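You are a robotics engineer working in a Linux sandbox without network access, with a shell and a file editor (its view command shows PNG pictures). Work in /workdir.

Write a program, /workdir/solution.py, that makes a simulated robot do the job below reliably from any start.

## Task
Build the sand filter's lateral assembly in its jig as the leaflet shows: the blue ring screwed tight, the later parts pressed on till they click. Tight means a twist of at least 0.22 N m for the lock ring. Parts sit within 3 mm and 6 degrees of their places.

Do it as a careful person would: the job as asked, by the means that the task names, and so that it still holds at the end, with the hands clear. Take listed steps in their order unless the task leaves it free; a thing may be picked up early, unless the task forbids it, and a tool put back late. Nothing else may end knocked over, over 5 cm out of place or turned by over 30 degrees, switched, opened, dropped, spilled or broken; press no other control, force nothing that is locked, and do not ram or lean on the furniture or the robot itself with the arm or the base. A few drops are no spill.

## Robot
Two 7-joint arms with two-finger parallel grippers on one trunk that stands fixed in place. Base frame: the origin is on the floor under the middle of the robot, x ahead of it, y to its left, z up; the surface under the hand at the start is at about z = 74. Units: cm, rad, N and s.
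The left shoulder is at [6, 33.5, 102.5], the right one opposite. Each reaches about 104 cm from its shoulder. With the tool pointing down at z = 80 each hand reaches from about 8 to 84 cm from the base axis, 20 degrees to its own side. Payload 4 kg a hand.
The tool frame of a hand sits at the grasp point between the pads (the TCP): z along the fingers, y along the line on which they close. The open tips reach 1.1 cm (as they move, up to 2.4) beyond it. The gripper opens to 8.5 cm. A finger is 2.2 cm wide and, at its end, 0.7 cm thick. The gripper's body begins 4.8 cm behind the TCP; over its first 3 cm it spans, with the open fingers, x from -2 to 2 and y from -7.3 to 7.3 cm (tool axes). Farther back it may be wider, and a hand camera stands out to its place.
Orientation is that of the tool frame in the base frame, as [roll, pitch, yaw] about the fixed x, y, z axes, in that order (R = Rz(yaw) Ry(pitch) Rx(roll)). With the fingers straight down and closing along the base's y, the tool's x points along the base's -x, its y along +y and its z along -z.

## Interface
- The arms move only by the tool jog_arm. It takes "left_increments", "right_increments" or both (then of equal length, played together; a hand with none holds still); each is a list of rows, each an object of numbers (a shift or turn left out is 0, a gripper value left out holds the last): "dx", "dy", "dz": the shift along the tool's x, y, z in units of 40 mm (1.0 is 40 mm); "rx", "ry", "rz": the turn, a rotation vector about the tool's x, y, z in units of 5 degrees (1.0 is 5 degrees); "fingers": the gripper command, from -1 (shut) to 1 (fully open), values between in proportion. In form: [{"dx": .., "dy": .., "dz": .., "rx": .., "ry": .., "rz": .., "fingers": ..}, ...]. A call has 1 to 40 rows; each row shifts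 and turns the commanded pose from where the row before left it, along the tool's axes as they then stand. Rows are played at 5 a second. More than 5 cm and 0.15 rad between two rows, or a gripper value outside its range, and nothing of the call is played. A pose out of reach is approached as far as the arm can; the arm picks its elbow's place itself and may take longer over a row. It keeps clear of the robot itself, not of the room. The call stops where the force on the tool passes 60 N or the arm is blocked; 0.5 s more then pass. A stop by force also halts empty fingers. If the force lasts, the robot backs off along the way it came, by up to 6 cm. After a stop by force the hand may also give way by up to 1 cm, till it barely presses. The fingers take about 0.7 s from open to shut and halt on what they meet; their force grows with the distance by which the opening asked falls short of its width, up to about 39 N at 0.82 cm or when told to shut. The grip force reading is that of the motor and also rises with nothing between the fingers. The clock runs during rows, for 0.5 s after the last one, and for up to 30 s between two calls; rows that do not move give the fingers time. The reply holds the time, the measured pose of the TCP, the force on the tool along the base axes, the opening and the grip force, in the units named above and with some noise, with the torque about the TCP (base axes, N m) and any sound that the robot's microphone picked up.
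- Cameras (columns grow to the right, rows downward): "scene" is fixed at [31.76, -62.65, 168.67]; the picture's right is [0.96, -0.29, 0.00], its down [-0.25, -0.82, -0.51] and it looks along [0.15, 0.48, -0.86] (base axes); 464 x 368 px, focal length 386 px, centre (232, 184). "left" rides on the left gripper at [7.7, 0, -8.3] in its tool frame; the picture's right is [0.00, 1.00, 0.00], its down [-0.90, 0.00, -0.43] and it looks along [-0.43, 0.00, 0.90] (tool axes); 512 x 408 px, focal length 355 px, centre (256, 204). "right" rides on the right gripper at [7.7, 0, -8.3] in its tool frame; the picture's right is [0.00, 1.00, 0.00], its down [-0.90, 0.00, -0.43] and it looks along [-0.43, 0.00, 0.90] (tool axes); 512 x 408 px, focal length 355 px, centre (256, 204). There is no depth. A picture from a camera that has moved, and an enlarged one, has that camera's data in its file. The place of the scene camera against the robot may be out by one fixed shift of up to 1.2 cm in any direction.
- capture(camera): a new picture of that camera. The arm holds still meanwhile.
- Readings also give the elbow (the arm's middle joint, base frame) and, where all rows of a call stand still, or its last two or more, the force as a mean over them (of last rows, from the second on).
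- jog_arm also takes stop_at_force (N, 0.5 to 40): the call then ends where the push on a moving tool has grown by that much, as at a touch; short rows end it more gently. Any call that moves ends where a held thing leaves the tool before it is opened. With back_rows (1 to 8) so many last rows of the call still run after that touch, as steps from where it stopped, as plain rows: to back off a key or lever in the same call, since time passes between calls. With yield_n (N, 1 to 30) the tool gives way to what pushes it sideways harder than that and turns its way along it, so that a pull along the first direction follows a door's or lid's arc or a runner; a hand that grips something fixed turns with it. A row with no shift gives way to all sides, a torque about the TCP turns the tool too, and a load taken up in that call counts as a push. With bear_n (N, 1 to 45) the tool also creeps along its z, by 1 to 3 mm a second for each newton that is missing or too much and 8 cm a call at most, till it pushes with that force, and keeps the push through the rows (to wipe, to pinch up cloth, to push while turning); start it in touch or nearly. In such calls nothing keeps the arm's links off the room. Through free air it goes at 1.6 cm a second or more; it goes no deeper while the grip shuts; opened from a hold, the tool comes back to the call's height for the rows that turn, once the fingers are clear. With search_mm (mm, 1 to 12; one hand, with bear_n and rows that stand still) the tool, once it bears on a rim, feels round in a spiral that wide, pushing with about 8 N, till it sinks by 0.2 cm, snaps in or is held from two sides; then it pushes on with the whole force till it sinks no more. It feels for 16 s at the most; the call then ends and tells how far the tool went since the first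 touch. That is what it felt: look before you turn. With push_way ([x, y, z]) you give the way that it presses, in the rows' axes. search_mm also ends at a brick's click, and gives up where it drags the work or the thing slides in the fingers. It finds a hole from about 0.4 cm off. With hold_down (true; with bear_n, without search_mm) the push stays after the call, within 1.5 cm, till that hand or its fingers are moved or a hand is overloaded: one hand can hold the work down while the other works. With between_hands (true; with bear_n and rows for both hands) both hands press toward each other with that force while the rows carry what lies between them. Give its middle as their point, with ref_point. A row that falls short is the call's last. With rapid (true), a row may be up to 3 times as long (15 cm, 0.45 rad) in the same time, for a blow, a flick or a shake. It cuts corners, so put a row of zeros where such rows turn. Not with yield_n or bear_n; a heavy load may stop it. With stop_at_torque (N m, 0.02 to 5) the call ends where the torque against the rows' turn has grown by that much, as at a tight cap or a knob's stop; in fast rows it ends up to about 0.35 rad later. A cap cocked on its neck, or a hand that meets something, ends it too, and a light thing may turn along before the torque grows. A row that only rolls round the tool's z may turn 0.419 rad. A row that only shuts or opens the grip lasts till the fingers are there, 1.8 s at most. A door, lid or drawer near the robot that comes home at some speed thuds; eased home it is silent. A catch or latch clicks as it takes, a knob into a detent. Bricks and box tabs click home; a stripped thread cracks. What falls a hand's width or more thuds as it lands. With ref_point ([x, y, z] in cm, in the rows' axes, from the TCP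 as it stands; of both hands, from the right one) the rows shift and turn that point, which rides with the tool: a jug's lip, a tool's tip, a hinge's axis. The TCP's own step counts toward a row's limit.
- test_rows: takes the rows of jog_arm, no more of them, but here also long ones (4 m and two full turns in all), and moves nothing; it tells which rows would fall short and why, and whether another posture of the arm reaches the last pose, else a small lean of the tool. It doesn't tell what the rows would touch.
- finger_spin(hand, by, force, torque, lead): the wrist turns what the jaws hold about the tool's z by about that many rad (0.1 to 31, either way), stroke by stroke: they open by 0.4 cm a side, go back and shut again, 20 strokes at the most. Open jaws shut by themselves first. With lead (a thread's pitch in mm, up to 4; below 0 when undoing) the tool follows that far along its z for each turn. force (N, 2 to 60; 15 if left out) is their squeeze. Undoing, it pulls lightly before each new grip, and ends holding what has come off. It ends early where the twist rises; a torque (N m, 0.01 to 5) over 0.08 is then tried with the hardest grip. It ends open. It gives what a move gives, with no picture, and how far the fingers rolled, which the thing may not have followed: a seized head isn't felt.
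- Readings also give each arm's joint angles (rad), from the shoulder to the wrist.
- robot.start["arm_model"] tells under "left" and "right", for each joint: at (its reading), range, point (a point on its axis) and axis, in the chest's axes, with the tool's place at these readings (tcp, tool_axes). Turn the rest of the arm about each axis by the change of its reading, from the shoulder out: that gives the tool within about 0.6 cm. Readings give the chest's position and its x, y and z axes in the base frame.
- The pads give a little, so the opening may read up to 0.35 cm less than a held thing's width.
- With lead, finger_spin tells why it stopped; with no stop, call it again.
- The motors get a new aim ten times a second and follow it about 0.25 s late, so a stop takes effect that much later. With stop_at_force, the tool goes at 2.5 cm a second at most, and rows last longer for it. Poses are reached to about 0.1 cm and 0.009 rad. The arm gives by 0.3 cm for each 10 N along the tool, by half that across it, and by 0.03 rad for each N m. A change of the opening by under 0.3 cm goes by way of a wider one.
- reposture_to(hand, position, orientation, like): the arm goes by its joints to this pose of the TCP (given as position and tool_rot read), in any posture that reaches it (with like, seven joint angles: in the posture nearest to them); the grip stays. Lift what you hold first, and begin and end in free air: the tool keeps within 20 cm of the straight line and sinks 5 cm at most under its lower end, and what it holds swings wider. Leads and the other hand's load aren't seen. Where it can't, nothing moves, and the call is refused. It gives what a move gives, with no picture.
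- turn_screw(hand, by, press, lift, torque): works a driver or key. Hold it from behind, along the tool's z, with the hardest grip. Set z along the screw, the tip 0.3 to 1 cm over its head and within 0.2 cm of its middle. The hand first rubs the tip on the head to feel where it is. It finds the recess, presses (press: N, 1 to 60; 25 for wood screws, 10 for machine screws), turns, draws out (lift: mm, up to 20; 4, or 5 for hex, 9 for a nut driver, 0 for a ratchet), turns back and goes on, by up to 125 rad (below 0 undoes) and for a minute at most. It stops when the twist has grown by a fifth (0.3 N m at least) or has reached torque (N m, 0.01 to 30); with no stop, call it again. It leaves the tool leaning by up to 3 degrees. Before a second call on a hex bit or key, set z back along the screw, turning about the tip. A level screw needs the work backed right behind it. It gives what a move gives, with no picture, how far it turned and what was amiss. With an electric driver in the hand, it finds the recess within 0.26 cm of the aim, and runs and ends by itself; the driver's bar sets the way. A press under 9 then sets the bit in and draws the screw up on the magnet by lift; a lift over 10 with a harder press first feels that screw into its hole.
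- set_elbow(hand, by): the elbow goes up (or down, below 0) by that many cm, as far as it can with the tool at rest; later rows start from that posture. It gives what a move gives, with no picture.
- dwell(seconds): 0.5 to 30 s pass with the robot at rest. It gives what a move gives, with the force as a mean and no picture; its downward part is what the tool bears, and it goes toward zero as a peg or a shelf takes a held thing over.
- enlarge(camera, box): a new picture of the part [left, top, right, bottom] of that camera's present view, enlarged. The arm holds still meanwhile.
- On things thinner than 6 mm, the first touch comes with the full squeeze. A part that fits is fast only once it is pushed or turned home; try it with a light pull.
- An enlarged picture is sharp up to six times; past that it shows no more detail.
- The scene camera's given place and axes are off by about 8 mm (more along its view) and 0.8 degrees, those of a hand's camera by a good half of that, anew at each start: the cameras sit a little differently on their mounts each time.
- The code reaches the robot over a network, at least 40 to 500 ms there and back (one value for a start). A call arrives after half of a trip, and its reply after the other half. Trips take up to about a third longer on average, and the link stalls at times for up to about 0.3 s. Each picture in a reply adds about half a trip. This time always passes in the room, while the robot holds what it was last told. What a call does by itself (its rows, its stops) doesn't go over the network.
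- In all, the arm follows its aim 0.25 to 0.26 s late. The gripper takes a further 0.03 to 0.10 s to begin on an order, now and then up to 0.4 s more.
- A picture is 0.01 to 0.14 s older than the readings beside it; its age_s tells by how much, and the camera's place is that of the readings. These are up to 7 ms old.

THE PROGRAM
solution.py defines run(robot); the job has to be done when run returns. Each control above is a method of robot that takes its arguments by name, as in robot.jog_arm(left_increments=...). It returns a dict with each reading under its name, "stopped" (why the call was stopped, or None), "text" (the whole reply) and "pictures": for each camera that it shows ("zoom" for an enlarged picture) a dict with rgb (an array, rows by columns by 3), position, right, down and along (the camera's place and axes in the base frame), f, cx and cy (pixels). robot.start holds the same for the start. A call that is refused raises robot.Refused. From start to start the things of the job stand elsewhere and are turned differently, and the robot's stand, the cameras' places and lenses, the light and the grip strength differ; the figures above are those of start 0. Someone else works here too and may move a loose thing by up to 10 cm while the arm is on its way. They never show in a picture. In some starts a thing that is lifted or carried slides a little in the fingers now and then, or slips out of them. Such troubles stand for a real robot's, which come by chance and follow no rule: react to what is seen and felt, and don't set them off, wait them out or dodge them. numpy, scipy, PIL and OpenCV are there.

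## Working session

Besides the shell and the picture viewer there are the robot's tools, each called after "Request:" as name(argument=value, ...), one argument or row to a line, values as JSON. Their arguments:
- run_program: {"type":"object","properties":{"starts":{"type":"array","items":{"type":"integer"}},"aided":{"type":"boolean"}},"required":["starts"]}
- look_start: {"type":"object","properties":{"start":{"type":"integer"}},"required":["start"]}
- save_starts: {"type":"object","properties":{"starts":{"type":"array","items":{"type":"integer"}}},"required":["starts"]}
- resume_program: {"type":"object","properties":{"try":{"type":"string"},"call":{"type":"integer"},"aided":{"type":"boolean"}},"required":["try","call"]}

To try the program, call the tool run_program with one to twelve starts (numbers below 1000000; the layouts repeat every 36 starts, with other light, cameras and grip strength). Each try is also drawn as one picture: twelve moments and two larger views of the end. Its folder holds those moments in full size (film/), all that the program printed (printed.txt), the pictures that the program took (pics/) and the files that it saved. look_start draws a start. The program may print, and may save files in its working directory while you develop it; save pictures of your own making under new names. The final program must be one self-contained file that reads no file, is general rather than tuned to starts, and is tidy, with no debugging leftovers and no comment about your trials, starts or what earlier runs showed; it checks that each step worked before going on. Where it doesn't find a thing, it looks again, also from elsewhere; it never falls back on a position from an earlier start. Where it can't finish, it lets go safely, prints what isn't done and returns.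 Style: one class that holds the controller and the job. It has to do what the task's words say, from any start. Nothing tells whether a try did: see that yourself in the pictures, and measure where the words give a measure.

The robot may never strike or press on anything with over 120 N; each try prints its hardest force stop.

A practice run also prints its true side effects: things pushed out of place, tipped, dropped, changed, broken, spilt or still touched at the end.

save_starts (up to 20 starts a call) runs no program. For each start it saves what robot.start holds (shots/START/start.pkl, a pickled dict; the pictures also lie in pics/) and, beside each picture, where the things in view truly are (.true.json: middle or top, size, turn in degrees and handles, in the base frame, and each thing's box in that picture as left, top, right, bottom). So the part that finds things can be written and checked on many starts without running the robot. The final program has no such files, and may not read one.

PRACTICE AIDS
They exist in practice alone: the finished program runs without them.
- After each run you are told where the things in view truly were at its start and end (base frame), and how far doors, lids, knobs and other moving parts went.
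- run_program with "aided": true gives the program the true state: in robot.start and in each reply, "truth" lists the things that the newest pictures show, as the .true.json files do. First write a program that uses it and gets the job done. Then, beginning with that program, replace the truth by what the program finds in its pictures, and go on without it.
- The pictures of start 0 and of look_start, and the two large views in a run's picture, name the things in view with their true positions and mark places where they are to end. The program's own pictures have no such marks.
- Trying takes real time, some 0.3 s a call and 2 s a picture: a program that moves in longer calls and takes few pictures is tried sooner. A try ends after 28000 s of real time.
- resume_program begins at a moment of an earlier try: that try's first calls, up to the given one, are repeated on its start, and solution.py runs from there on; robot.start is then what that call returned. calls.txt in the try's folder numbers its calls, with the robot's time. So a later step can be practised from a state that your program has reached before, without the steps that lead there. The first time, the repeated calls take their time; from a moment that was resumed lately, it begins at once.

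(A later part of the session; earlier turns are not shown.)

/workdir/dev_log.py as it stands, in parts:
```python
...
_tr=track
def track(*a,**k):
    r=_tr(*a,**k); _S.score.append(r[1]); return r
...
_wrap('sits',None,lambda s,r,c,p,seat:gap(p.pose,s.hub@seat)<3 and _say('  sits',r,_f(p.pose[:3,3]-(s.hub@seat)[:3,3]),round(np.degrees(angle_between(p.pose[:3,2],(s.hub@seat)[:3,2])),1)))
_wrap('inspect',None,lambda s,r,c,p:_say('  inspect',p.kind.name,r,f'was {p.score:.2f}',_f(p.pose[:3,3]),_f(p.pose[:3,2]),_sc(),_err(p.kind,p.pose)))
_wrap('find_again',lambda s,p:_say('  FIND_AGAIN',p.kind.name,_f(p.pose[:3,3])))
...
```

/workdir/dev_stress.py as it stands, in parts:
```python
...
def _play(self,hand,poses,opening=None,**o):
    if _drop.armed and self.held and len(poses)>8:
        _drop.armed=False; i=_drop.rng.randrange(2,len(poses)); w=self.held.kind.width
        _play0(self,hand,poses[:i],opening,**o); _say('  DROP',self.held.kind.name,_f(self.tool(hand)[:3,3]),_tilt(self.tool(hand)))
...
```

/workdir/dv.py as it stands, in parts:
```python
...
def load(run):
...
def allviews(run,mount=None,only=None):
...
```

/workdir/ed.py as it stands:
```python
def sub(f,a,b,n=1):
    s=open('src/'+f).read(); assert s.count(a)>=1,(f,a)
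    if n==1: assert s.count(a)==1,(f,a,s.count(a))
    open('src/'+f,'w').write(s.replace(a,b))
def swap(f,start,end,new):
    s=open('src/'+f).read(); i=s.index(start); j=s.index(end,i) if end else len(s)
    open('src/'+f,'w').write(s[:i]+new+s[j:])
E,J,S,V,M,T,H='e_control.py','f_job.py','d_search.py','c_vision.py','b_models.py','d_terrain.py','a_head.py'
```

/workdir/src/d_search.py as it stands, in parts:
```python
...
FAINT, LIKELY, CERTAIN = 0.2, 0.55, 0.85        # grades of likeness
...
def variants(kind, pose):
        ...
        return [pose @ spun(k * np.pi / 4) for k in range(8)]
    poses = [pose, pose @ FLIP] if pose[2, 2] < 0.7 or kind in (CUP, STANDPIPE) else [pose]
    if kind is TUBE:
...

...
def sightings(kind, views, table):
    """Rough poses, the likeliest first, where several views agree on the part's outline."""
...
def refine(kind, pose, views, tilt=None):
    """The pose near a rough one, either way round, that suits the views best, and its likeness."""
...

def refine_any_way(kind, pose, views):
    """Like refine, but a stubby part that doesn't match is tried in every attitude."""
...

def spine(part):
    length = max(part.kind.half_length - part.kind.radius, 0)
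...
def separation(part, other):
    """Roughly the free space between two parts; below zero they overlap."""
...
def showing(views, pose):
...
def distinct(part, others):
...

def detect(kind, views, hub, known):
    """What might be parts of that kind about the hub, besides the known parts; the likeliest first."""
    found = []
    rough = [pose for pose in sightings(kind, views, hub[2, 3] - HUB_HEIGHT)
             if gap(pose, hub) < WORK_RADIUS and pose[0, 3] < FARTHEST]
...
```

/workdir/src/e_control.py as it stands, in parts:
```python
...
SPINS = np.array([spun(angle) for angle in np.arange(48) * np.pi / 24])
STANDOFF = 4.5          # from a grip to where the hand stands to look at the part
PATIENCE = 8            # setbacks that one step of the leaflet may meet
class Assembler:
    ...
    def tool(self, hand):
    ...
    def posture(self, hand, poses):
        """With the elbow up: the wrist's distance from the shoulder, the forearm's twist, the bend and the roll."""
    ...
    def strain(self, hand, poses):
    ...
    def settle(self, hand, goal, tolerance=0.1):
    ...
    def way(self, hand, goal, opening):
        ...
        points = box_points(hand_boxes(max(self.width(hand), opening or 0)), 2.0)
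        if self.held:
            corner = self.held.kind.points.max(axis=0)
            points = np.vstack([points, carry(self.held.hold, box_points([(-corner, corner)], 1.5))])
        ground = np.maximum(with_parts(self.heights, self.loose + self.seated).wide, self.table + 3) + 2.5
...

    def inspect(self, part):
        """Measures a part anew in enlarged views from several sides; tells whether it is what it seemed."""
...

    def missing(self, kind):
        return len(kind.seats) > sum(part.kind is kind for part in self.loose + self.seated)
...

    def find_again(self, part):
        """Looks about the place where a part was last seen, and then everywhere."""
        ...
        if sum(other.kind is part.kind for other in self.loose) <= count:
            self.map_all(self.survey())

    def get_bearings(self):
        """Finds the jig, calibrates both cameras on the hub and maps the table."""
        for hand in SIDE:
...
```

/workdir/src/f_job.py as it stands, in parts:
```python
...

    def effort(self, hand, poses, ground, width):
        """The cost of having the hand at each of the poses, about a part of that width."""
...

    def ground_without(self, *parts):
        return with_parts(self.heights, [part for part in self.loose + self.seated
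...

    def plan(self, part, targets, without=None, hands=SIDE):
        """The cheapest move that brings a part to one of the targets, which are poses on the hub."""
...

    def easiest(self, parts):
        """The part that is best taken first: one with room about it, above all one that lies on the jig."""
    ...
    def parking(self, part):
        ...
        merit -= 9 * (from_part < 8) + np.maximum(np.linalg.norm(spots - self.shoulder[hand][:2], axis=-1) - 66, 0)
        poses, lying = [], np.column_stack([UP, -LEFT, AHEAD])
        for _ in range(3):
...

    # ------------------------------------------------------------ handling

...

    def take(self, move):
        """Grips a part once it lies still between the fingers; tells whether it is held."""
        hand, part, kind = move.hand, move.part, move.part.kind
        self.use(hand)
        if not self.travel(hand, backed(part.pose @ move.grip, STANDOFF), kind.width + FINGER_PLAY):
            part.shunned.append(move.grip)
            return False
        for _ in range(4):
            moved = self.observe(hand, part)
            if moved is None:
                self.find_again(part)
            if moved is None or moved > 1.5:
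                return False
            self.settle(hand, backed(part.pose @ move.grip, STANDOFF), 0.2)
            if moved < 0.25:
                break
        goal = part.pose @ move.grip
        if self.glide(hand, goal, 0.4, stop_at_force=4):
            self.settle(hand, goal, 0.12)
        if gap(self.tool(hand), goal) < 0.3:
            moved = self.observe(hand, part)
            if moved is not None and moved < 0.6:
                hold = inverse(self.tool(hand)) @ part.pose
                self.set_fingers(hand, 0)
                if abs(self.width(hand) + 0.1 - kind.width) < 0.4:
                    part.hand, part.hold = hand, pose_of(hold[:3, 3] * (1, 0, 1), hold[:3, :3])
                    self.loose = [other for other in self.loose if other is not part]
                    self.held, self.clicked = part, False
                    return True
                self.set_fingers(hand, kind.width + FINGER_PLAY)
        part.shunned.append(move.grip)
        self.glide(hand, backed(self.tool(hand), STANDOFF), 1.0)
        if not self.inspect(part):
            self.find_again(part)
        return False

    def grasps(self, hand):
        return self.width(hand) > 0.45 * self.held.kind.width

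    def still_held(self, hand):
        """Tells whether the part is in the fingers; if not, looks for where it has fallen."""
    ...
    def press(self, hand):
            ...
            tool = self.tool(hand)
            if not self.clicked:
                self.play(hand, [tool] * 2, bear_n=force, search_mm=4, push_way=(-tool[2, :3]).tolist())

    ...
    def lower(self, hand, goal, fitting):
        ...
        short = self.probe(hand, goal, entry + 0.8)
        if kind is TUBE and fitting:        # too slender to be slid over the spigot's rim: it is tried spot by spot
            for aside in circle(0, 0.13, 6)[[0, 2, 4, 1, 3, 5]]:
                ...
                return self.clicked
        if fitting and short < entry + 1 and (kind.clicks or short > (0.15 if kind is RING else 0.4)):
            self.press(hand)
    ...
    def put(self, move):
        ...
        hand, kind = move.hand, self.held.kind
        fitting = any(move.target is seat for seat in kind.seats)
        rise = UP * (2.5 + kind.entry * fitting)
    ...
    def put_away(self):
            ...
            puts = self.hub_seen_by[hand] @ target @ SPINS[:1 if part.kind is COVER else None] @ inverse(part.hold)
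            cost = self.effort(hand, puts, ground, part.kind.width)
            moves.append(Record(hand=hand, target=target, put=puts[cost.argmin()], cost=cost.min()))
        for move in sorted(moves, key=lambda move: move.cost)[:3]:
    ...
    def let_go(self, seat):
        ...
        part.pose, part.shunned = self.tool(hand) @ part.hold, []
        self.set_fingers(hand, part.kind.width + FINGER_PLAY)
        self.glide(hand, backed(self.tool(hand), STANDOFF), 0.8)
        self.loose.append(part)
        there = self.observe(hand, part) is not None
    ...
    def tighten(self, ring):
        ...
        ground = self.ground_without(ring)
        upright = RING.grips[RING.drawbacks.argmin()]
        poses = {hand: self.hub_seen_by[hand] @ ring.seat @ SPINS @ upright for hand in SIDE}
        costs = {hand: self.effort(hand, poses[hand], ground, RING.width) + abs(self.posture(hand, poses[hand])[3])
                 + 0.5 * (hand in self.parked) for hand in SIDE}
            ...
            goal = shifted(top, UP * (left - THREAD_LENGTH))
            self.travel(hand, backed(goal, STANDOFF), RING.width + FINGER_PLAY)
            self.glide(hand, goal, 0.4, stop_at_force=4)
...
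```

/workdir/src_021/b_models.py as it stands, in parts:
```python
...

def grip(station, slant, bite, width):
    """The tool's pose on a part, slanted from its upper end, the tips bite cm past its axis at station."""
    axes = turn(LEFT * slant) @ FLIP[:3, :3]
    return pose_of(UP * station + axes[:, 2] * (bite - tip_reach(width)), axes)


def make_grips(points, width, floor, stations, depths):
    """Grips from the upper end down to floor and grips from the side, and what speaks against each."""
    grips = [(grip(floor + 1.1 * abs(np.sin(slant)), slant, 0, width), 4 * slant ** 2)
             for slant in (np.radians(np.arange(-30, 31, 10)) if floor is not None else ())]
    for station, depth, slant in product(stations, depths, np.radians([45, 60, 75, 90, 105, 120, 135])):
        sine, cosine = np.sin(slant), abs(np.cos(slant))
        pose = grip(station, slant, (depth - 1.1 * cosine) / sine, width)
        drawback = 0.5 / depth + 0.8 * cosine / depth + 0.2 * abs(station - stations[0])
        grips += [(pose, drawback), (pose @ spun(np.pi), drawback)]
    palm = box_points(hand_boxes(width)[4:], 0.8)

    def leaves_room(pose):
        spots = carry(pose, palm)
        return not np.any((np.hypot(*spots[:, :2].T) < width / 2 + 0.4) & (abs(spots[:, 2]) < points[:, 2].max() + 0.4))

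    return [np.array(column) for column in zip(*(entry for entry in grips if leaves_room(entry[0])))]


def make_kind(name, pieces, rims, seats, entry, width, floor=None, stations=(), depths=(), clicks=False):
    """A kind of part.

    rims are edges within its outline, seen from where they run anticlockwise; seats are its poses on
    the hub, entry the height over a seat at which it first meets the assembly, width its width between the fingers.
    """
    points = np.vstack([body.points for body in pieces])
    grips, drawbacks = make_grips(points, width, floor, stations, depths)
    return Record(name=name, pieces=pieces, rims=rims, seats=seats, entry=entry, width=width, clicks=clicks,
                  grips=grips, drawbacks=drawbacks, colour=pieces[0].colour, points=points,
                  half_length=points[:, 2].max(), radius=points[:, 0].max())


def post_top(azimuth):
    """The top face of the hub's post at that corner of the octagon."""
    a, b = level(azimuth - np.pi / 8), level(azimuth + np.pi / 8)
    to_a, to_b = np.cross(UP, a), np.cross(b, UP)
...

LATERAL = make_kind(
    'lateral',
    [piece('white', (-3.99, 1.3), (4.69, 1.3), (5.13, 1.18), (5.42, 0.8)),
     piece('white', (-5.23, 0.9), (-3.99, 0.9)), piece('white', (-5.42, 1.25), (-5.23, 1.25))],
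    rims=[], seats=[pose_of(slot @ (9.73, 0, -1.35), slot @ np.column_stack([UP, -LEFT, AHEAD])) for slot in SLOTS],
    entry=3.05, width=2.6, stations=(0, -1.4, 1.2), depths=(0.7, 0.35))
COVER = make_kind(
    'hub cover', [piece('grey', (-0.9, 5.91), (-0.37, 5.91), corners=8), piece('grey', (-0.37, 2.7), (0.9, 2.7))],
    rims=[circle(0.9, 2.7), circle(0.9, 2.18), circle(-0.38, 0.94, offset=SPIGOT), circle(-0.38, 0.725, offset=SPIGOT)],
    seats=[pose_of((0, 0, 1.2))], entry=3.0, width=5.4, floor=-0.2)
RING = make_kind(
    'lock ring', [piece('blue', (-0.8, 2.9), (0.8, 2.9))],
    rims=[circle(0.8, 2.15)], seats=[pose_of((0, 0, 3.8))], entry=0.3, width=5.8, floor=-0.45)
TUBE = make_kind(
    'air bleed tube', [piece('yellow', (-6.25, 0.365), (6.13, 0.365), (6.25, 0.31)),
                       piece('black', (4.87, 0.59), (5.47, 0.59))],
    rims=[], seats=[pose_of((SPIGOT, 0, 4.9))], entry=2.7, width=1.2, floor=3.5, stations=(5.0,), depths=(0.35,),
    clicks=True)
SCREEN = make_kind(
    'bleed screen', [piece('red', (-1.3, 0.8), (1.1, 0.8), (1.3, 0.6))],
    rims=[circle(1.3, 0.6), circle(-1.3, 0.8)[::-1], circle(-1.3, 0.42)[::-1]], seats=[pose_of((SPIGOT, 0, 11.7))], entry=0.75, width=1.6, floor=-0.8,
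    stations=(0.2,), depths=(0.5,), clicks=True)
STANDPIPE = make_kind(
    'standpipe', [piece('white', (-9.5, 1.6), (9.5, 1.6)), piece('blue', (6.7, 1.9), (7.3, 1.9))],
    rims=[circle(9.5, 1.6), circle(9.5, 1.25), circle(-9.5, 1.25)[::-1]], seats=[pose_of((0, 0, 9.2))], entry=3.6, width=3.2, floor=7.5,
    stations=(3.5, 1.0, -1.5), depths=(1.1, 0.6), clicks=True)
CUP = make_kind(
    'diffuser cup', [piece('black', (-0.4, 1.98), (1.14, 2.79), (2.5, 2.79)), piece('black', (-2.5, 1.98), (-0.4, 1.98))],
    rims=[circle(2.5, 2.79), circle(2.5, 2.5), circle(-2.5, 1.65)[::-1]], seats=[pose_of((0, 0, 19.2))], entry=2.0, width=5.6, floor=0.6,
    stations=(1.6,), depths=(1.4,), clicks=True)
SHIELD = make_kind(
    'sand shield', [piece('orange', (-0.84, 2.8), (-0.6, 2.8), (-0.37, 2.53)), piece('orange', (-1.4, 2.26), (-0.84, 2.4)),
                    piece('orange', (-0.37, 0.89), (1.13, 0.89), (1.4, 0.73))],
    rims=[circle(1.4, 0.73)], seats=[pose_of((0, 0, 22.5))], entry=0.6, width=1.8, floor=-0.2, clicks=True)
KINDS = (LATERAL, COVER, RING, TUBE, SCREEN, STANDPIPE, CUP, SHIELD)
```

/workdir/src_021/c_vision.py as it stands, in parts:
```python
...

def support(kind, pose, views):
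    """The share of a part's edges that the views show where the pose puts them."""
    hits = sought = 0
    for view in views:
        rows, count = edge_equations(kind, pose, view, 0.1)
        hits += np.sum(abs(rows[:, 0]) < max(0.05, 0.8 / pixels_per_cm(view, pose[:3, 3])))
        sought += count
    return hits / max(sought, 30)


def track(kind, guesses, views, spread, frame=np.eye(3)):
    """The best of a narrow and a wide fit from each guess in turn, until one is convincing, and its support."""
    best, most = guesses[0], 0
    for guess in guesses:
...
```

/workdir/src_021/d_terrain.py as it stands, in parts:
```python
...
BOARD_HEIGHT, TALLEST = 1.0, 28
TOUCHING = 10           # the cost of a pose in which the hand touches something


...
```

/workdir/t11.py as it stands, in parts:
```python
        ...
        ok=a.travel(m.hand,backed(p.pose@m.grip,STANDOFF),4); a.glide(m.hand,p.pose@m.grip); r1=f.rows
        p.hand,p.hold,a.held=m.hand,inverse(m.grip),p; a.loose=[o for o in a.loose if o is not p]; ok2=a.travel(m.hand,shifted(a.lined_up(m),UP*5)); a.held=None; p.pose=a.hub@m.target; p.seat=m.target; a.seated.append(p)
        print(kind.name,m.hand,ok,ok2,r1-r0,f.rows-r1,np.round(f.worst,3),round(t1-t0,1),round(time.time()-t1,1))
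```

View /workdir/v/a.png

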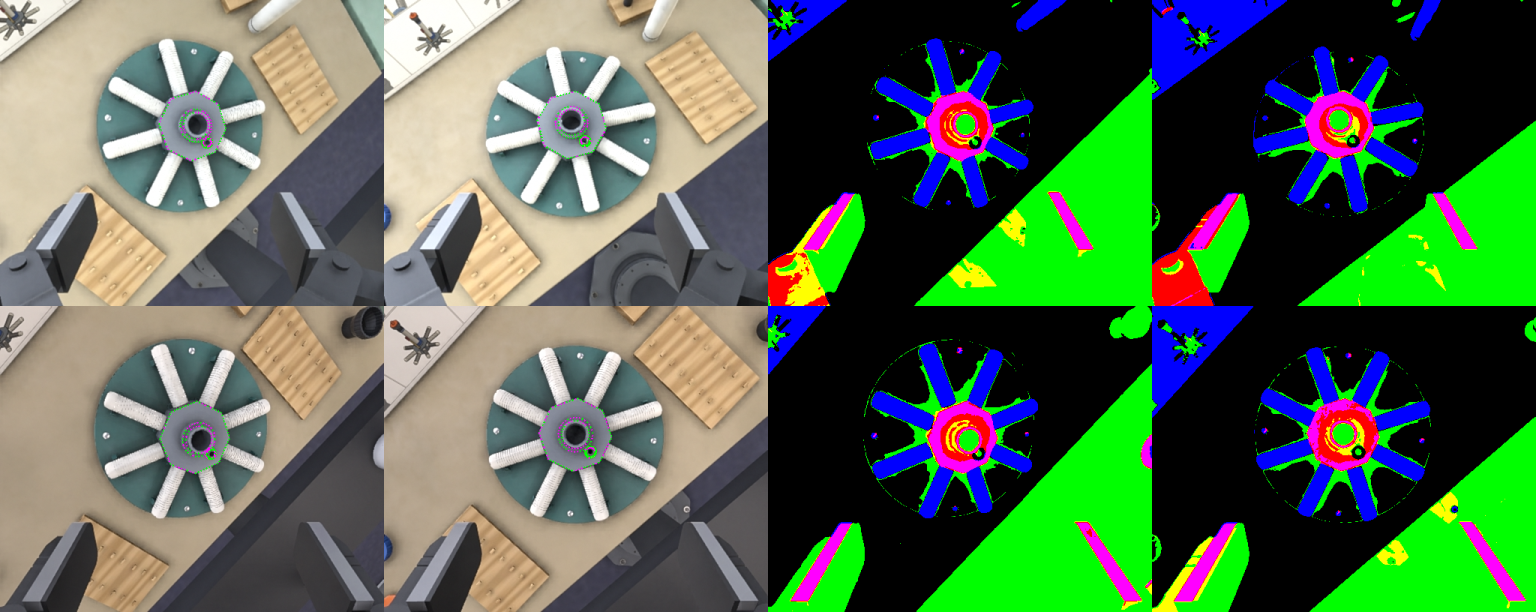

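```bash
cd /workdir && cat > e4.py <<'EOF'
from ed import *
# ---- models
swap(M,'def grip(station','def post_top(','''def grip(station, slant, bite, width):
    """The tool's pose on a part, slanted from its upper end, the tips bite cm past its axis at station."""
    axes = turn(LEFT * slant) @ FLIP[:3, :3]
    return pose_of(UP * station + axes[:, 2] * (bite - tip_reach(width)), axes)


def end_grips(width, floor):
    """Grips over the upper end, down to floor. A grip is (tool's pose, width, drawback, whether it is firm)."""
    return [(grip(floor + 1.1 * abs(np.sin(slant)), slant, 0, width), width, 4 * slant ** 2, True)
            for slant in np.radians(np.arange(-30, 31, 10))]


def side_grips(width, stations, depths):
    """Grips from the side, with a corner of the fingers so deep past the axis."""
    grips = []
    for station, depth, slant, spin in product(stations, depths, np.radians(np.arange(45, 136, 15)), (0, np.pi)):
        sine, cosine = np.sin(slant), abs(np.cos(slant))
        drawback = (0.5 + 0.8 * cosine) / depth + 0.2 * abs(station - stations[0])
        grips.append((grip(station, slant, (depth - 1.1 * cosine) / sine, width) @ spun(spin), width, drawback, True))
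    return grips


def rim_grips(width, station, slants, offset=np.eye(4)):
    """Grips on the rim of a flat part, good enough to turn it over."""
    return [(offset @ grip(station, slant, 0.9, width) @ spun(spin), width, 1.0, False)
            for slant, spin in product(np.radians(slants), (0, np.pi))]


def make_kind(name, pieces, rims, seats, entry, grips, clicks=False):
    """A kind of part.

    rims are edges within its outline, seen from where they run anticlockwise; seats are its poses on
    the hub, and entry is the height over a seat at which it first meets the assembly.
    """
    points = np.vstack([body.points for body in pieces])
    half_length, radius = points[:, 2].max(), points[:, 0].max()

    def leaves_room(pose, width):
        spots = carry(pose, box_points(hand_boxes(width)[4:], 0.8))
        return not np.any((np.hypot(*spots[:, :2].T) < width / 2 + 0.4) & (abs(spots[:, 2]) < half_length + 0.4))

    poses, widths, drawbacks, firm = map(np.array, zip(*(entry for entry in grips if leaves_room(*entry[:2]))))
    return Record(name=name, pieces=pieces, rims=rims, seats=seats, entry=entry, clicks=clicks, grips=poses,
                  widths=widths, drawbacks=drawbacks, firm=firm, colour=pieces[0].colour, points=points,
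                  half_length=half_length, radius=radius, flat=half_length < 0.6 * radius)


''')
swap(M,'LATERAL = make_kind(',None,'''LATERAL = make_kind(
    'lateral',
    [piece('white', (-3.99, 1.3), (4.69, 1.3), (5.13, 1.18), (5.42, 0.8)),
     piece('white', (-5.23, 0.9), (-3.99, 0.9)), piece('white', (-5.42, 1.25), (-5.23, 1.25))],
    rims=[], seats=[pose_of(slot @ (9.73, 0, -1.35), slot @ np.column_stack([UP, -LEFT, AHEAD])) for slot in SLOTS],
    entry=3.05, grips=side_grips(2.6, (0, -1.4, 1.2), (0.7, 0.35)))
COVER = make_kind(
    'hub cover', [piece('grey', (-0.9, 5.91), (-0.37, 5.91), corners=8), piece('grey', (-0.37, 2.7), (0.9, 2.7))],
    rims=[circle(0.9, 2.7), circle(0.9, 2.18), circle(-0.9, 2.18)[::-1], circle(-0.38, 0.94, offset=SPIGOT),
          circle(-0.38, 0.725, offset=SPIGOT), circle(-0.9, 0.725, offset=SPIGOT)[::-1]],
    seats=[pose_of((0, 0, 1.2))], entry=3.0,
    grips=end_grips(5.4, -0.2) + rim_grips(3.75, -0.63, range(150, 211, 15), spun(np.pi / 8) @ pose_of(3.6 * LEFT)))
RING = make_kind(
    'lock ring', [piece('blue', (-0.8, 2.9), (0.8, 2.9))],
    rims=[circle(0.8, 2.15), circle(-0.8, 2.15)[::-1]], seats=[pose_of((0, 0, 3.8))], entry=0.3,
    grips=end_grips(5.8, -0.45) + rim_grips(5.8, 0, range(45, 121, 15)))
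TUBE = make_kind(
    'air bleed tube',
    [piece('yellow', (-6.25, 0.38), (6.13, 0.38), (6.25, 0.32)), piece('black', (4.87, 0.59), (5.47, 0.59))],
    rims=[], seats=[pose_of((SPIGOT, 0, 4.9))], entry=2.7, clicks=True,
    grips=end_grips(1.2, 3.5) + side_grips(1.2, (5.0,), (0.35,)))
SCREEN = make_kind(
    'bleed screen', [piece('red', (-1.3, 0.8), (1.1, 0.8), (1.3, 0.6))],
    rims=[circle(1.3, 0.6), circle(-1.3, 0.8)[::-1], circle(-1.3, 0.42)[::-1]],
    seats=[pose_of((SPIGOT, 0, 11.7))], entry=0.75, clicks=True,
    grips=end_grips(1.6, -0.8) + side_grips(1.6, (0.2,), (0.5,)))
STANDPIPE = make_kind(
    'standpipe', [piece('white', (-9.5, 1.6), (9.5, 1.6)), piece('blue', (6.7, 1.9), (7.3, 1.9))],
    rims=[circle(9.5, 1.6), circle(9.5, 1.25), circle(-9.5, 1.25)[::-1]],
    seats=[pose_of((0, 0, 9.2))], entry=3.6, clicks=True,
    grips=end_grips(3.2, 7.5) + side_grips(3.2, (3.5, 1.0, -1.5), (1.1, 0.6)))
CUP = make_kind(
    'diffuser cup',
    [piece('black', (-0.4, 1.98), (1.14, 2.79), (2.5, 2.79)), piece('black', (-2.5, 1.98), (-0.4, 1.98))],
    rims=[circle(2.5, 2.79), circle(2.5, 2.5), circle(-2.5, 1.65)[::-1]],
    seats=[pose_of((0, 0, 19.2))], entry=2.0, clicks=True,
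    grips=end_grips(5.6, 0.6) + side_grips(5.6, (1.6,), (1.4,)))
SHIELD = make_kind(
    'sand shield',
    [piece('orange', (-0.84, 2.8), (-0.6, 2.8), (-0.37, 2.53)), piece('orange', (-1.4, 2.26), (-0.84, 2.4)),
     piece('orange', (-0.37, 0.89), (1.13, 0.89), (1.4, 0.73))],
    rims=[circle(1.4, 0.73), circle(-1.4, 2.26)[::-1]], seats=[pose_of((0, 0, 22.5))], entry=0.6, clicks=True,
    grips=end_grips(1.8, -0.2) + rim_grips(5.6, -0.72, range(45, 166, 15)))
KINDS = (LATERAL, COVER, RING, TUBE, SCREEN, STANDPIPE, CUP, SHIELD)

''')
# ---- vision
swap(V,'def support(kind','def track(','''def support(kind, pose, views):
    """The share of a part's edges that the views show where the pose puts them, blur allowed for."""
    hits = sought = 0
    for view in views:
        rows, count = edge_equations(kind, pose, view, 0.12)
        outline = rows[:, -1] > 0
        swell = np.clip(np.median(rows[outline, 0]), -0.05, 0.05) if outline.any() else 0
        hits += np.sum(abs(rows[:, 0] - swell * outline) < max(0.05, 0.8 / pixels_per_cm(view, pose[:3, 3])))
        sought += count
    return hits / max(sought, 30)


''')
# ---- search
sub(S,'''    poses = [pose, pose @ FLIP] if pose[2, 2] < 0.7''','''    if kind is RING:
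        return [pose if pose[2, 2] > 0 else pose @ FLIP]
    poses = [pose, pose @ FLIP] if pose[2, 2] < 0.7''')
swap(S,'def refine_any_way(','def spine(','''def refine_any_way(kind, poses, views, table):
    """Like refine, from several poses; a stubby part that doesn't match well is tried in every attitude."""
    def merit(entry):
        return entry[1] - max(table - 0.4 - carry(entry[0], kind.points)[:, 2].min(), 0)

    best = max((refine(kind, pose, views) for pose in poses), key=merit)
    if best[1] < (CERTAIN if kind.flat else 0.75) and kind.half_length < 2 * kind.radius:
        axes = [np.sqrt(1 - height ** 2) * level(2.4 * number) + height * UP
                for number, height in enumerate(np.linspace(1, -1, 25))]
        other = max((refine(kind, pose_of(best[0][:3, 3], turn(swing(UP, axis))), views, 0.3) for axis in axes), key=merit)
        if merit(other) > merit(best) + 0.03:
            return other
    return best


''')
sub(S,'''def detect(kind, views, hub, known):
    """What might be parts of that kind about the hub, besides the known parts; the likeliest first."""''','''def detect(kind, views, hub, known, lift):
    """What might be new parts of that kind about the hub, some lift over the table; the likeliest first."""''')
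sub(S,'sightings(kind, views, hub[2, 3] - HUB_HEIGHT)','sightings(kind, views, hub[2, 3] - HUB_HEIGHT + lift)')
sub(T,"TOUCHING = 10           # the cost of a pose in which the hand touches something","TOUCHING = 10           # the cost of a pose in which the hand touches something\nHOPELESS = 50           # the cost from which on a move isn't tried")
# ---- control
swap(E,'    def inspect(self','    def missing(','''    def inspect(self, part, rises=(0,)):
        """Measures a part anew in enlarged views from several sides; tells whether it is what it seemed."""
        kind, poses = part.kind, [shifted(part.pose, UP * rise) for rise in rises]
        views = self.look_around(part.pose[:3, 3], max(kind.half_length, kind.radius) + 3)
        part.pose, score = refine_any_way(kind, poses, views, self.table)
        return score > LIKELY

    def take_stock(self, views):
        """Brings the list of loose parts up to date with the views."""
        def still_there(part):
            seen = showing(views, part.pose)
            return len(seen) < 2 or refine(part.kind, part.pose, seen)[1] > 0.6 * part.score

        self.loose, false_leads = [part for part in self.loose if still_there(part)], []
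        for lift, kind in product((0, 3, 6), reversed(KINDS)):
            for part in detect(kind, views, self.hub, self.loose + self.seated, lift) if self.missing(kind) else ():
                known = self.loose + self.seated
                if self.missing(kind) and distinct(part, known + false_leads):
                    lead = Record(kind=kind, pose=part.pose)
                    if part.score > CERTAIN or self.inspect(part) and distinct(part, known):
                        self.loose.append(part)
                    else:
                        false_leads.append(lead)

''')
swap(E,'    def find_again(self','    def get_bearings(','''    def check_seat(self, kind):
        """Looks whether a missing part has fallen into its seat or lodges over it."""
        if len(kind.seats) == 1 and self.missing(kind):
            part = Record(kind=kind, pose=shifted(self.hub @ kind.seats[0], UP * kind.entry / 2), shunned=[], score=LIKELY)
            if self.inspect(part, np.linspace(-0.5, 0.5, 5) * kind.entry):
                self.loose.append(part)

    def find_again(self, part):
        """Looks about the place where a part was last seen, and then everywhere."""
        self.loose = [other for other in self.loose if other is not part]
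        count = sum(other.kind is part.kind for other in self.loose)
        self.take_stock(self.look_around(np.append(part.pose[:2, 3], self.table + 3)))
        if np.hypot(*(part.pose - self.hub)[:2, 3]) < JIG_RADIUS:
            self.check_seat(part.kind)
        if sum(other.kind is part.kind for other in self.loose) <= count:
            self.map_all(self.survey())

''')
# ---- job
swap(J,'    def effort(self','    def ground_without(','''    def effort(self, hand, poses, ground, widths):
        """The cost of having the hand at each of the poses, about a part of that width."""
        tilt = angle_between(poses[..., :3, 2], -UP)
        cost = self.strain(hand, poses) + 1.2 * tilt ** 2 + 12 * poses[..., 2, 1] ** 2
        fair = (cost < 25) & (tilt < 1.65) & (abs(poses[..., 2, 1]) < 0.45)
        cost[~fair] += 200
        for width in np.unique(widths):
            chosen = fair & (widths == width)
            if chosen.any():
                cost[chosen] += crowding(ground, poses[chosen], width)
        return cost

    def takings(self, hand, part, ground):
        """The tool's poses for each grip and each spin about the part's axis, and their costs."""
        kind = part.kind
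        poses = part.pose @ (np.eye(4) if kind is COVER else level_spin(part.pose)) @ SPINS @ kind.grips[:, None]
        cost = self.effort(hand, poses, ground, kind.widths[:, None]) + kind.drawbacks[:, None]
        if kind is COVER:       # its rim is gripped only square to a side
            cost += HOPELESS * np.outer(~kind.firm, np.arange(len(SPINS)) % (len(SPINS) // 8))
        for pose in part.shunned:
            cost += 6 * np.exp(-np.sum((poses - part.pose @ pose) ** 2, axis=(-2, -1)))
        return poses, cost

''')
swap(J,'    def plan(self','    def easiest(','''    def plan(self, part, targets, without=None):
        """The cheapest move that brings a part to one of the targets, which are poses on the hub."""
        kind, ground, moves = part.kind, self.ground_without(part, without), []
        others = [other for other in self.loose if other is not part and other is not without]
        for hand in SIDE:
            takes, take_cost = self.takings(hand, part, ground)
            for target in targets:
                there = Record(kind=kind, pose=self.hub_seen_by[hand] @ target)
                puts = there.pose @ SPINS @ kind.grips[:, None]
                rolling = abs(self.posture(hand, takes)[3][:, :, None] - self.posture(hand, puts)[3][:, None])
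                cost = take_cost[:, :, None] + self.effort(hand, puts, ground, kind.widths[:, None])[:, None]
                cost += 0.15 * rolling + 0.4 * (hand in self.parked) + 0.01 * gap(part.pose, there.pose)
                cost += 30 * any(separation(there, other) < 0.3 for other in others)
                cost += HOPELESS * ~kind.firm[:, None, None] if is_seat(kind, target) else awkwardness(kind, there.pose)
                if kind is COVER:
                    cost += HOPELESS * (1 - np.eye(len(SPINS)))
                which, take, put = np.unravel_index(cost.argmin(), cost.shape)
                moves.append(Record(part=part, hand=hand, target=target, cost=cost.min(), put=puts[which, put],
                                    grip=inverse(part.pose) @ takes[which, take], width=kind.widths[which]))
        return min(moves, key=lambda move: move.cost)

''')
swap(J,'        poses, lying = [], np.column','    # ------------------------------------------------------------ handling','''        tilts = (np.pi / 2,) if kind in (LATERAL, TUBE) else (0, 0.6, 0.9, 1.2) if kind.flat else (0, np.pi / 2)
        attitudes = [turn(UP * k * np.pi / 2) @ turn(LEFT * tilt) @ SLOTS[0]
                     for tilt in (tilts if part.pose[2, 2] < 0.9 or part is self.held else tilts[:1])
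                     for k in range(4 if tilt else 1)]
        poses = []
        for _ in range(3):
            spot = spots[np.unravel_index(merit.argmax(), MAP_SHAPE)]
            merit[np.linalg.norm(spots - spot, axis=-1) < 4] = -np.inf
            poses += [pose_of((*spot, self.table - np.min(kind.points @ axes[2])), axes) for axes in attitudes]
        return [inverse(self.hub) @ pose for pose in poses]

    def next_move(self, kind):
        """The move that seats a part of that kind, or one that makes this much easier."""
        part, seats = self.easiest([part for part in self.loose if part.kind is kind]), self.open_seats(kind)
        moves = [self.plan(part, seats)]
        if moves[0].cost > TOUCHING / 2:
            for move in (self.plan(part, [target]) for target in self.parking(part)):
                if move.cost < moves[0].cost:
                    later = Record(kind=kind, pose=self.hub @ move.target, shunned=[])
                    if kind.flat:       # set on its edge, it falls upright
                        later.pose = pose_of((*later.pose[:2, 3], self.table + kind.half_length))
                    move.cost += min(self.plan(later, seats[:2], without=part).cost, TOUCHING * 2) + 5
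                    moves.append(move)
            for other in self.loose:
                if other is not part and min(gap(other.pose, part.pose), gap(other.pose, self.hub)) < 22:
                    moves.append(self.plan(other, self.parking(other)))
                    moves[-1].cost += self.plan(part, seats, without=other).cost + 2
        return min(moves, key=lambda move: move.cost)

''')
sub(M,'KINDS = (LATERAL, COVER, RING, TUBE, SCREEN, STANDPIPE, CUP, SHIELD)\n','''KINDS = (LATERAL, COVER, RING, TUBE, SCREEN, STANDPIPE, CUP, SHIELD)


def is_seat(kind, target):
    return any(target is seat for seat in kind.seats)


def awkwardness(kind, pose):
    """What speaks against setting a part down like that."""
    return 0 if kind is LATERAL else 2 * angle_between(pose[:3, 2], UP) + 4 * (kind is TUBE)
''')
swap(J,'    def take(self','    def still_held(','''    def take(self, move):
        """Grips a part once it lies still between the fingers; tells whether it is held."""
        hand, part, opening = move.hand, move.part, move.width + FINGER_PLAY
        if move.cost > HOPELESS:
            if not self.inspect(part):
                self.find_again(part)
            return False
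        self.use(hand)
        if not self.travel(hand, backed(part.pose @ move.grip, STANDOFF), opening):
            part.shunned.append(move.grip)
            return False
        for _ in range(4):
            moved = self.observe(hand, part)
            if moved is None:
                self.find_again(part)
            if moved is None or moved > 1.5:
                return False
            self.settle(hand, backed(part.pose @ move.grip, STANDOFF), 0.2)
            if moved < 0.25:
                break
        goal = part.pose @ move.grip
        if self.glide(hand, goal, 0.4, stop_at_force=4):
            self.settle(hand, goal, 0.12)
        if gap(self.tool(hand), goal) < 0.35:
            if part.kind in (TUBE, SCREEN) and abs(part.pose[2, 2]) < 0.7:      # thin and lying: as deep as it goes
                self.glide(hand, shifted(goal, -0.5 * UP), 0.1, stop_at_force=2.5)
            moved = self.observe(hand, part)
            if moved is not None and moved < 0.6:
                hold = inverse(self.tool(hand)) @ part.pose
                hold[1, 3] = inverse(move.grip)[1, 3]
                self.set_fingers(hand, 0)
                if abs(self.width(hand) + 0.1 - move.width) < 0.4:
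                    part.hand, part.hold, part.width = hand, hold, move.width
                    self.loose = [other for other in self.loose if other is not part]
                    self.held, self.clicked = part, False
                    return True
                self.set_fingers(hand, opening)
        part.shunned.append(move.grip)
        self.glide(hand, backed(self.tool(hand), STANDOFF), 1.0)
        if not self.inspect(part):
            self.find_again(part)
        return False

    def grasps(self, hand):
        return self.width(hand) > 0.45 * self.held.width

''')
sub(J,"            if not self.clicked:\n                self.play(hand, [tool] * 2, bear_n","            if self.grasps(hand) and not self.clicked:\n                self.play(hand, [tool] * 2, bear_n")
swap(J,"        if kind is TUBE and fitting:","        if fitting and short < entry + 1","""        if fitting and kind in (TUBE, SCREEN):      # too slight to be slid over a rim, it is tried spot by spot
            for aside in SPOTS:
                if short > entry / 2 and self.grasps(hand) and not self.clicked:
                    short = self.probe(hand, shifted(goal, aside), entry + 0.6)
            if short > entry / 2:
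                return self.clicked
""")
sub(E,"STANDOFF = 4.5 ","SPOTS = np.array([0.08 * np.sqrt(number + 1) * level(2.4 * number) for number in range(1, 13)])\nSTANDOFF = 4.5 ")
sub(J,"fitting = any(move.target is seat for seat in kind.seats)","fitting = is_seat(kind, move.target)")
sub(J,'''            cost = self.effort(hand, puts, ground, part.kind.width)
''','''            cost = self.effort(hand, puts, ground, part.width) + awkwardness(part.kind, self.hub @ target)
''')
sub(J,'''            if self.held:
                self.put(move)
''','''            if self.held and move.cost < HOPELESS:
                self.put(move)
''')
sub(J,'''        self.set_fingers(hand, part.kind.width + FINGER_PLAY)
        self.glide(hand, backed(self.tool(hand), STANDOFF), 0.8)
''','''        toppling = part.kind.flat and part.pose[2, 2] < 0.9
        self.set_fingers(hand, part.width + FINGER_PLAY)
        self.glide(hand, backed(self.tool(hand), STANDOFF + 1.5 * part.kind.radius * toppling), 0.5, stop_at_force=8)
''')
sub(J,"        upright = RING.grips[RING.drawbacks.argmin()]\n","        upright, width = RING.grips[RING.drawbacks.argmin()], RING.widths[0]\n")
sub(J,"RING.width + FINGER_PLAY","width + FINGER_PLAY",2)
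sub(J,"ground, RING.width)","ground, width)")
sub(J,'''        self.map_all(self.survey())
        for part in self.loose:
            if self.missing(kind)''','''        self.map_all(self.survey())
        self.check_seat(kind)
        for part in self.loose:
            if self.missing(kind)''')
EOF
python3 e4.py && sed -i 's/w=self.held.kind.width/w=self.held.width/' dev_stress.py && sed -i "s/lambda s,r,c,p:_say('  inspect'/lambda s,r,c,p,*x:_say('  inspect'/" dev_log.py && sed -i 's/p.hand,p.hold,a.held=m.hand,inverse(m.grip),p;/p.hand,p.hold,p.width,a.held=m.hand,inverse(m.grip),m.width,p;/' t11.py && time python3 t11.py | tail -8; grep -n 'kind.width\b' src/*.py
```

```text
lateral right True True 12 14 [4.497 0.137] 0.4 0.2
hub cover left True True 40 14 [4.497 0.14 ] 0.3 0.5
lock ring left True True 20 18 [4.497 0.14 ] 0.4 0.3
air bleed tube right True True 38 16 [4.497 0.14 ] 0.4 0.5
bleed screen right True True 22 14 [4.497 0.145] 0.5 0.2
standpipe right True True 41 41 [4.497 0.145] 0.7 0.4
diffuser cup right True True 43 20 [4.497 0.145] 0.4 0.3
sand shield left True True 22 23 [4.497 0.145] 0.4 0.5
real	0m27.453s
user	0m26.460s
sys	0m0.424s
```

```bash
cd /workdir && python3 - <<'EOF'
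from ed import *
sub(J,"move.cost += min(self.plan(later, seats[:2], without=part).cost, TOUCHING * 2) + 5","move.cost += self.plan(later, seats[:2], without=part).cost + 5")
EOF
cat > t32.py <<'EOF'
from dv import *
def V(run,a,b):
    d,L=load(run); cal=pickle.load(open(d+'/cal.pkl','rb')); return allviews(run,cal['mount'],range(a,b+1)),cal['hub']['left']
def det(kind,run,a,b):
    v,hub=V(run,a,b); seated=[Record(kind=LATERAL,pose=hub@s) for s in LATERAL.seats]
    for lift in (0,3,6):
        t=time.time(); print(run,kind.name,lift,[(np.round(p.pose[:3,3],1).tolist(),round(float(p.pose[2,2]),1),round(float(p.score),2)) for p in detect(kind,v,hub,seated,lift)][:4],round(time.time()-t,1))
def ins(kind,run,a,b,pt,ax=UP):
    v,hub=V(run,a,b); t=time.time(); p,s=refine_any_way(kind,[pose_of(pt,turn(swing(UP,unit(np.array(ax,float)))))],v,74); print('inspect',run,kind.name,p[:3,3],p[:3,2],round(s,2),round(time.time()-t,1))
det(COVER,'022_start38',326,331); det(COVER,'022_start40',288,293); det(STANDPIPE,'022_start42',409,414); det(TUBE,'022_start36',343,348); det(RING,'022_start37',318,323); det(COVER,'022_start44',296,301)
ins(TUBE,'022_start36',349,354,(56.9,-12.8,77.5),(-.95,.04,.32)); ins(RING,'022_start37',324,329,(56.5,15.3,77.7)); ins(COVER,'022_start44',350,355,(55,22.4,76.7))
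ins(COVER,'022_start44',308,313,(54.4,21.7,75.8));ins(SCREEN,'022_start44',302,307,(37.35,72.57,75.28))
import re
for run in ('021_start5','021_start7','021_start9','021_start13','021_start18'):
    n=int(re.search(r'\[ *(\d+) +\d+\] REVIEW',open(f'runs/{run}/dev.txt').read())[1]); v,hub=V(run,n+1,n+6)
    p,s=refine_any_way(COVER,[shifted(hub@COVER.seats[0],UP*r) for r in np.linspace(0,3,5)],v,74); print('bare hub as cover',run,len(v),p[:3,3],p[:3,2],round(s,2))
EOF
python3 t32.py
```

```text
022_start38 hub cover 0 [] 0.2
022_start38 hub cover 3 [([59.4, -5.5, 79.7], 1.0, 0.67)] 1.5
022_start38 hub cover 6 [([59.4, -5.5, 79.7], 1.0, 0.67)] 1.3
022_start40 hub cover 0 [] 0.2
022_start40 hub cover 3 [([44.5, -0.5, 79.7], 1.0, 0.66)] 1.4
022_start40 hub cover 6 [([44.5, -0.5, 79.8], 1.0, 0.65)] 1.3
022_start42 standpipe 0 [([81.2, -6.5, 75.0], -0.0, 0.48), ([81.6, -8.7, 75.0], 0.0, 0.46), ([82.4, -14.1, 75.1], 0.0, 0.37), ([82.2, -12.9, 75.1], -0.0, 0.37)] 4.5
022_start42 standpipe 3 [([54.4, -0.5, 87.7], 1.0, 0.8), ([81.5, -8.6, 75.0], -0.0, 0.45), ([81.7, -14.3, 76.2], 0.2, 0.33), ([78.4, -5.9, 79.3], -0.0, 0.26)] 3.8
022_start42 standpipe 6 [([78.2, -4.7, 79.4], -0.0, 0.25), ([78.7, -7.4, 79.4], 0.0, 0.24), ([79.4, -12.0, 79.2], -0.0, 0.23), ([54.4, -0.4, 91.6], 1.0, 0.23)] 3.4
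022_start36 air bleed tube 0 [([56.9, -12.8, 77.5], 0.3, 0.87), ([57.4, -12.8, 77.4], 0.3, 0.71), ([58.1, -12.9, 77.1], -0.3, 0.55)] 1.8
022_start36 air bleed tube 3 [([56.9, -12.8, 77.5], 0.3, 0.86), ([56.9, -12.8, 77.5], 0.3, 0.84)] 1.3
022_start36 air bleed tube 6 [([55.5, -12.8, 79.3], 0.0, 0.28), ([57.2, -13.1, 79.4], 0.0, 0.27)] 2.3
022_start37 lock ring 0 [([56.6, 15.3, 76.9], 1.0, 0.39)] 0.1
022_start37 lock ring 3 [([56.5, 15.3, 77.7], 1.0, 0.53)] 0.1
022_start37 lock ring 6 [] 0.1
022_start44 hub cover 0 [([54.6, 22.0, 75.1], 1.0, 0.25)] 2.6
022_start44 hub cover 3 [([55.3, 22.9, 78.7], 1.0, 0.28)] 2.2
022_start44 hub cover 6 [([55.7, 23.4, 80.4], 1.0, 0.27)] 0.9
inspect 022_start36 air bleed tube [ 56.927 -12.836  77.48 ] [-0.948  0.041  0.316] 0.89 0.4
inspect 022_start37 lock ring [56.545 15.299 77.682] [-0.588  0.282  0.758] 0.99 3.5
inspect 022_start44 hub cover [55.052 22.414 76.742] [-0.207 -0.522 -0.827] 0.8 28.5
inspect 022_start44 hub cover [54.824 22.128 75.605] [-0.144 -0.349 -0.926] 0.37 28.9
inspect 022_start44 bleed screen [37.388 72.579 75.412] [-0.458  0.082  0.885] 0.38 4.1
bare hub as cover 021_start5 3 [49.49  -0.385 78.067] [ 0.02  -0.012 -1.   ] 0.6
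bare hub as cover 021_start7 3 [49.521 -5.579 77.984] [ 0.005  0.003 -1.   ] 0.59
bare hub as cover 021_start9 3 [49.53   4.519 77.981] [ 0.027 -0.    -1.   ] 0.56
bare hub as cover 021_start13 3 [54.556 -5.455 77.964] [ 0.006  0.004 -1.   ] 0.58
bare hub as cover 021_start18 3 [49.543  9.458 78.035] [ 0.022 -0.014 -1.   ] 0.57
```

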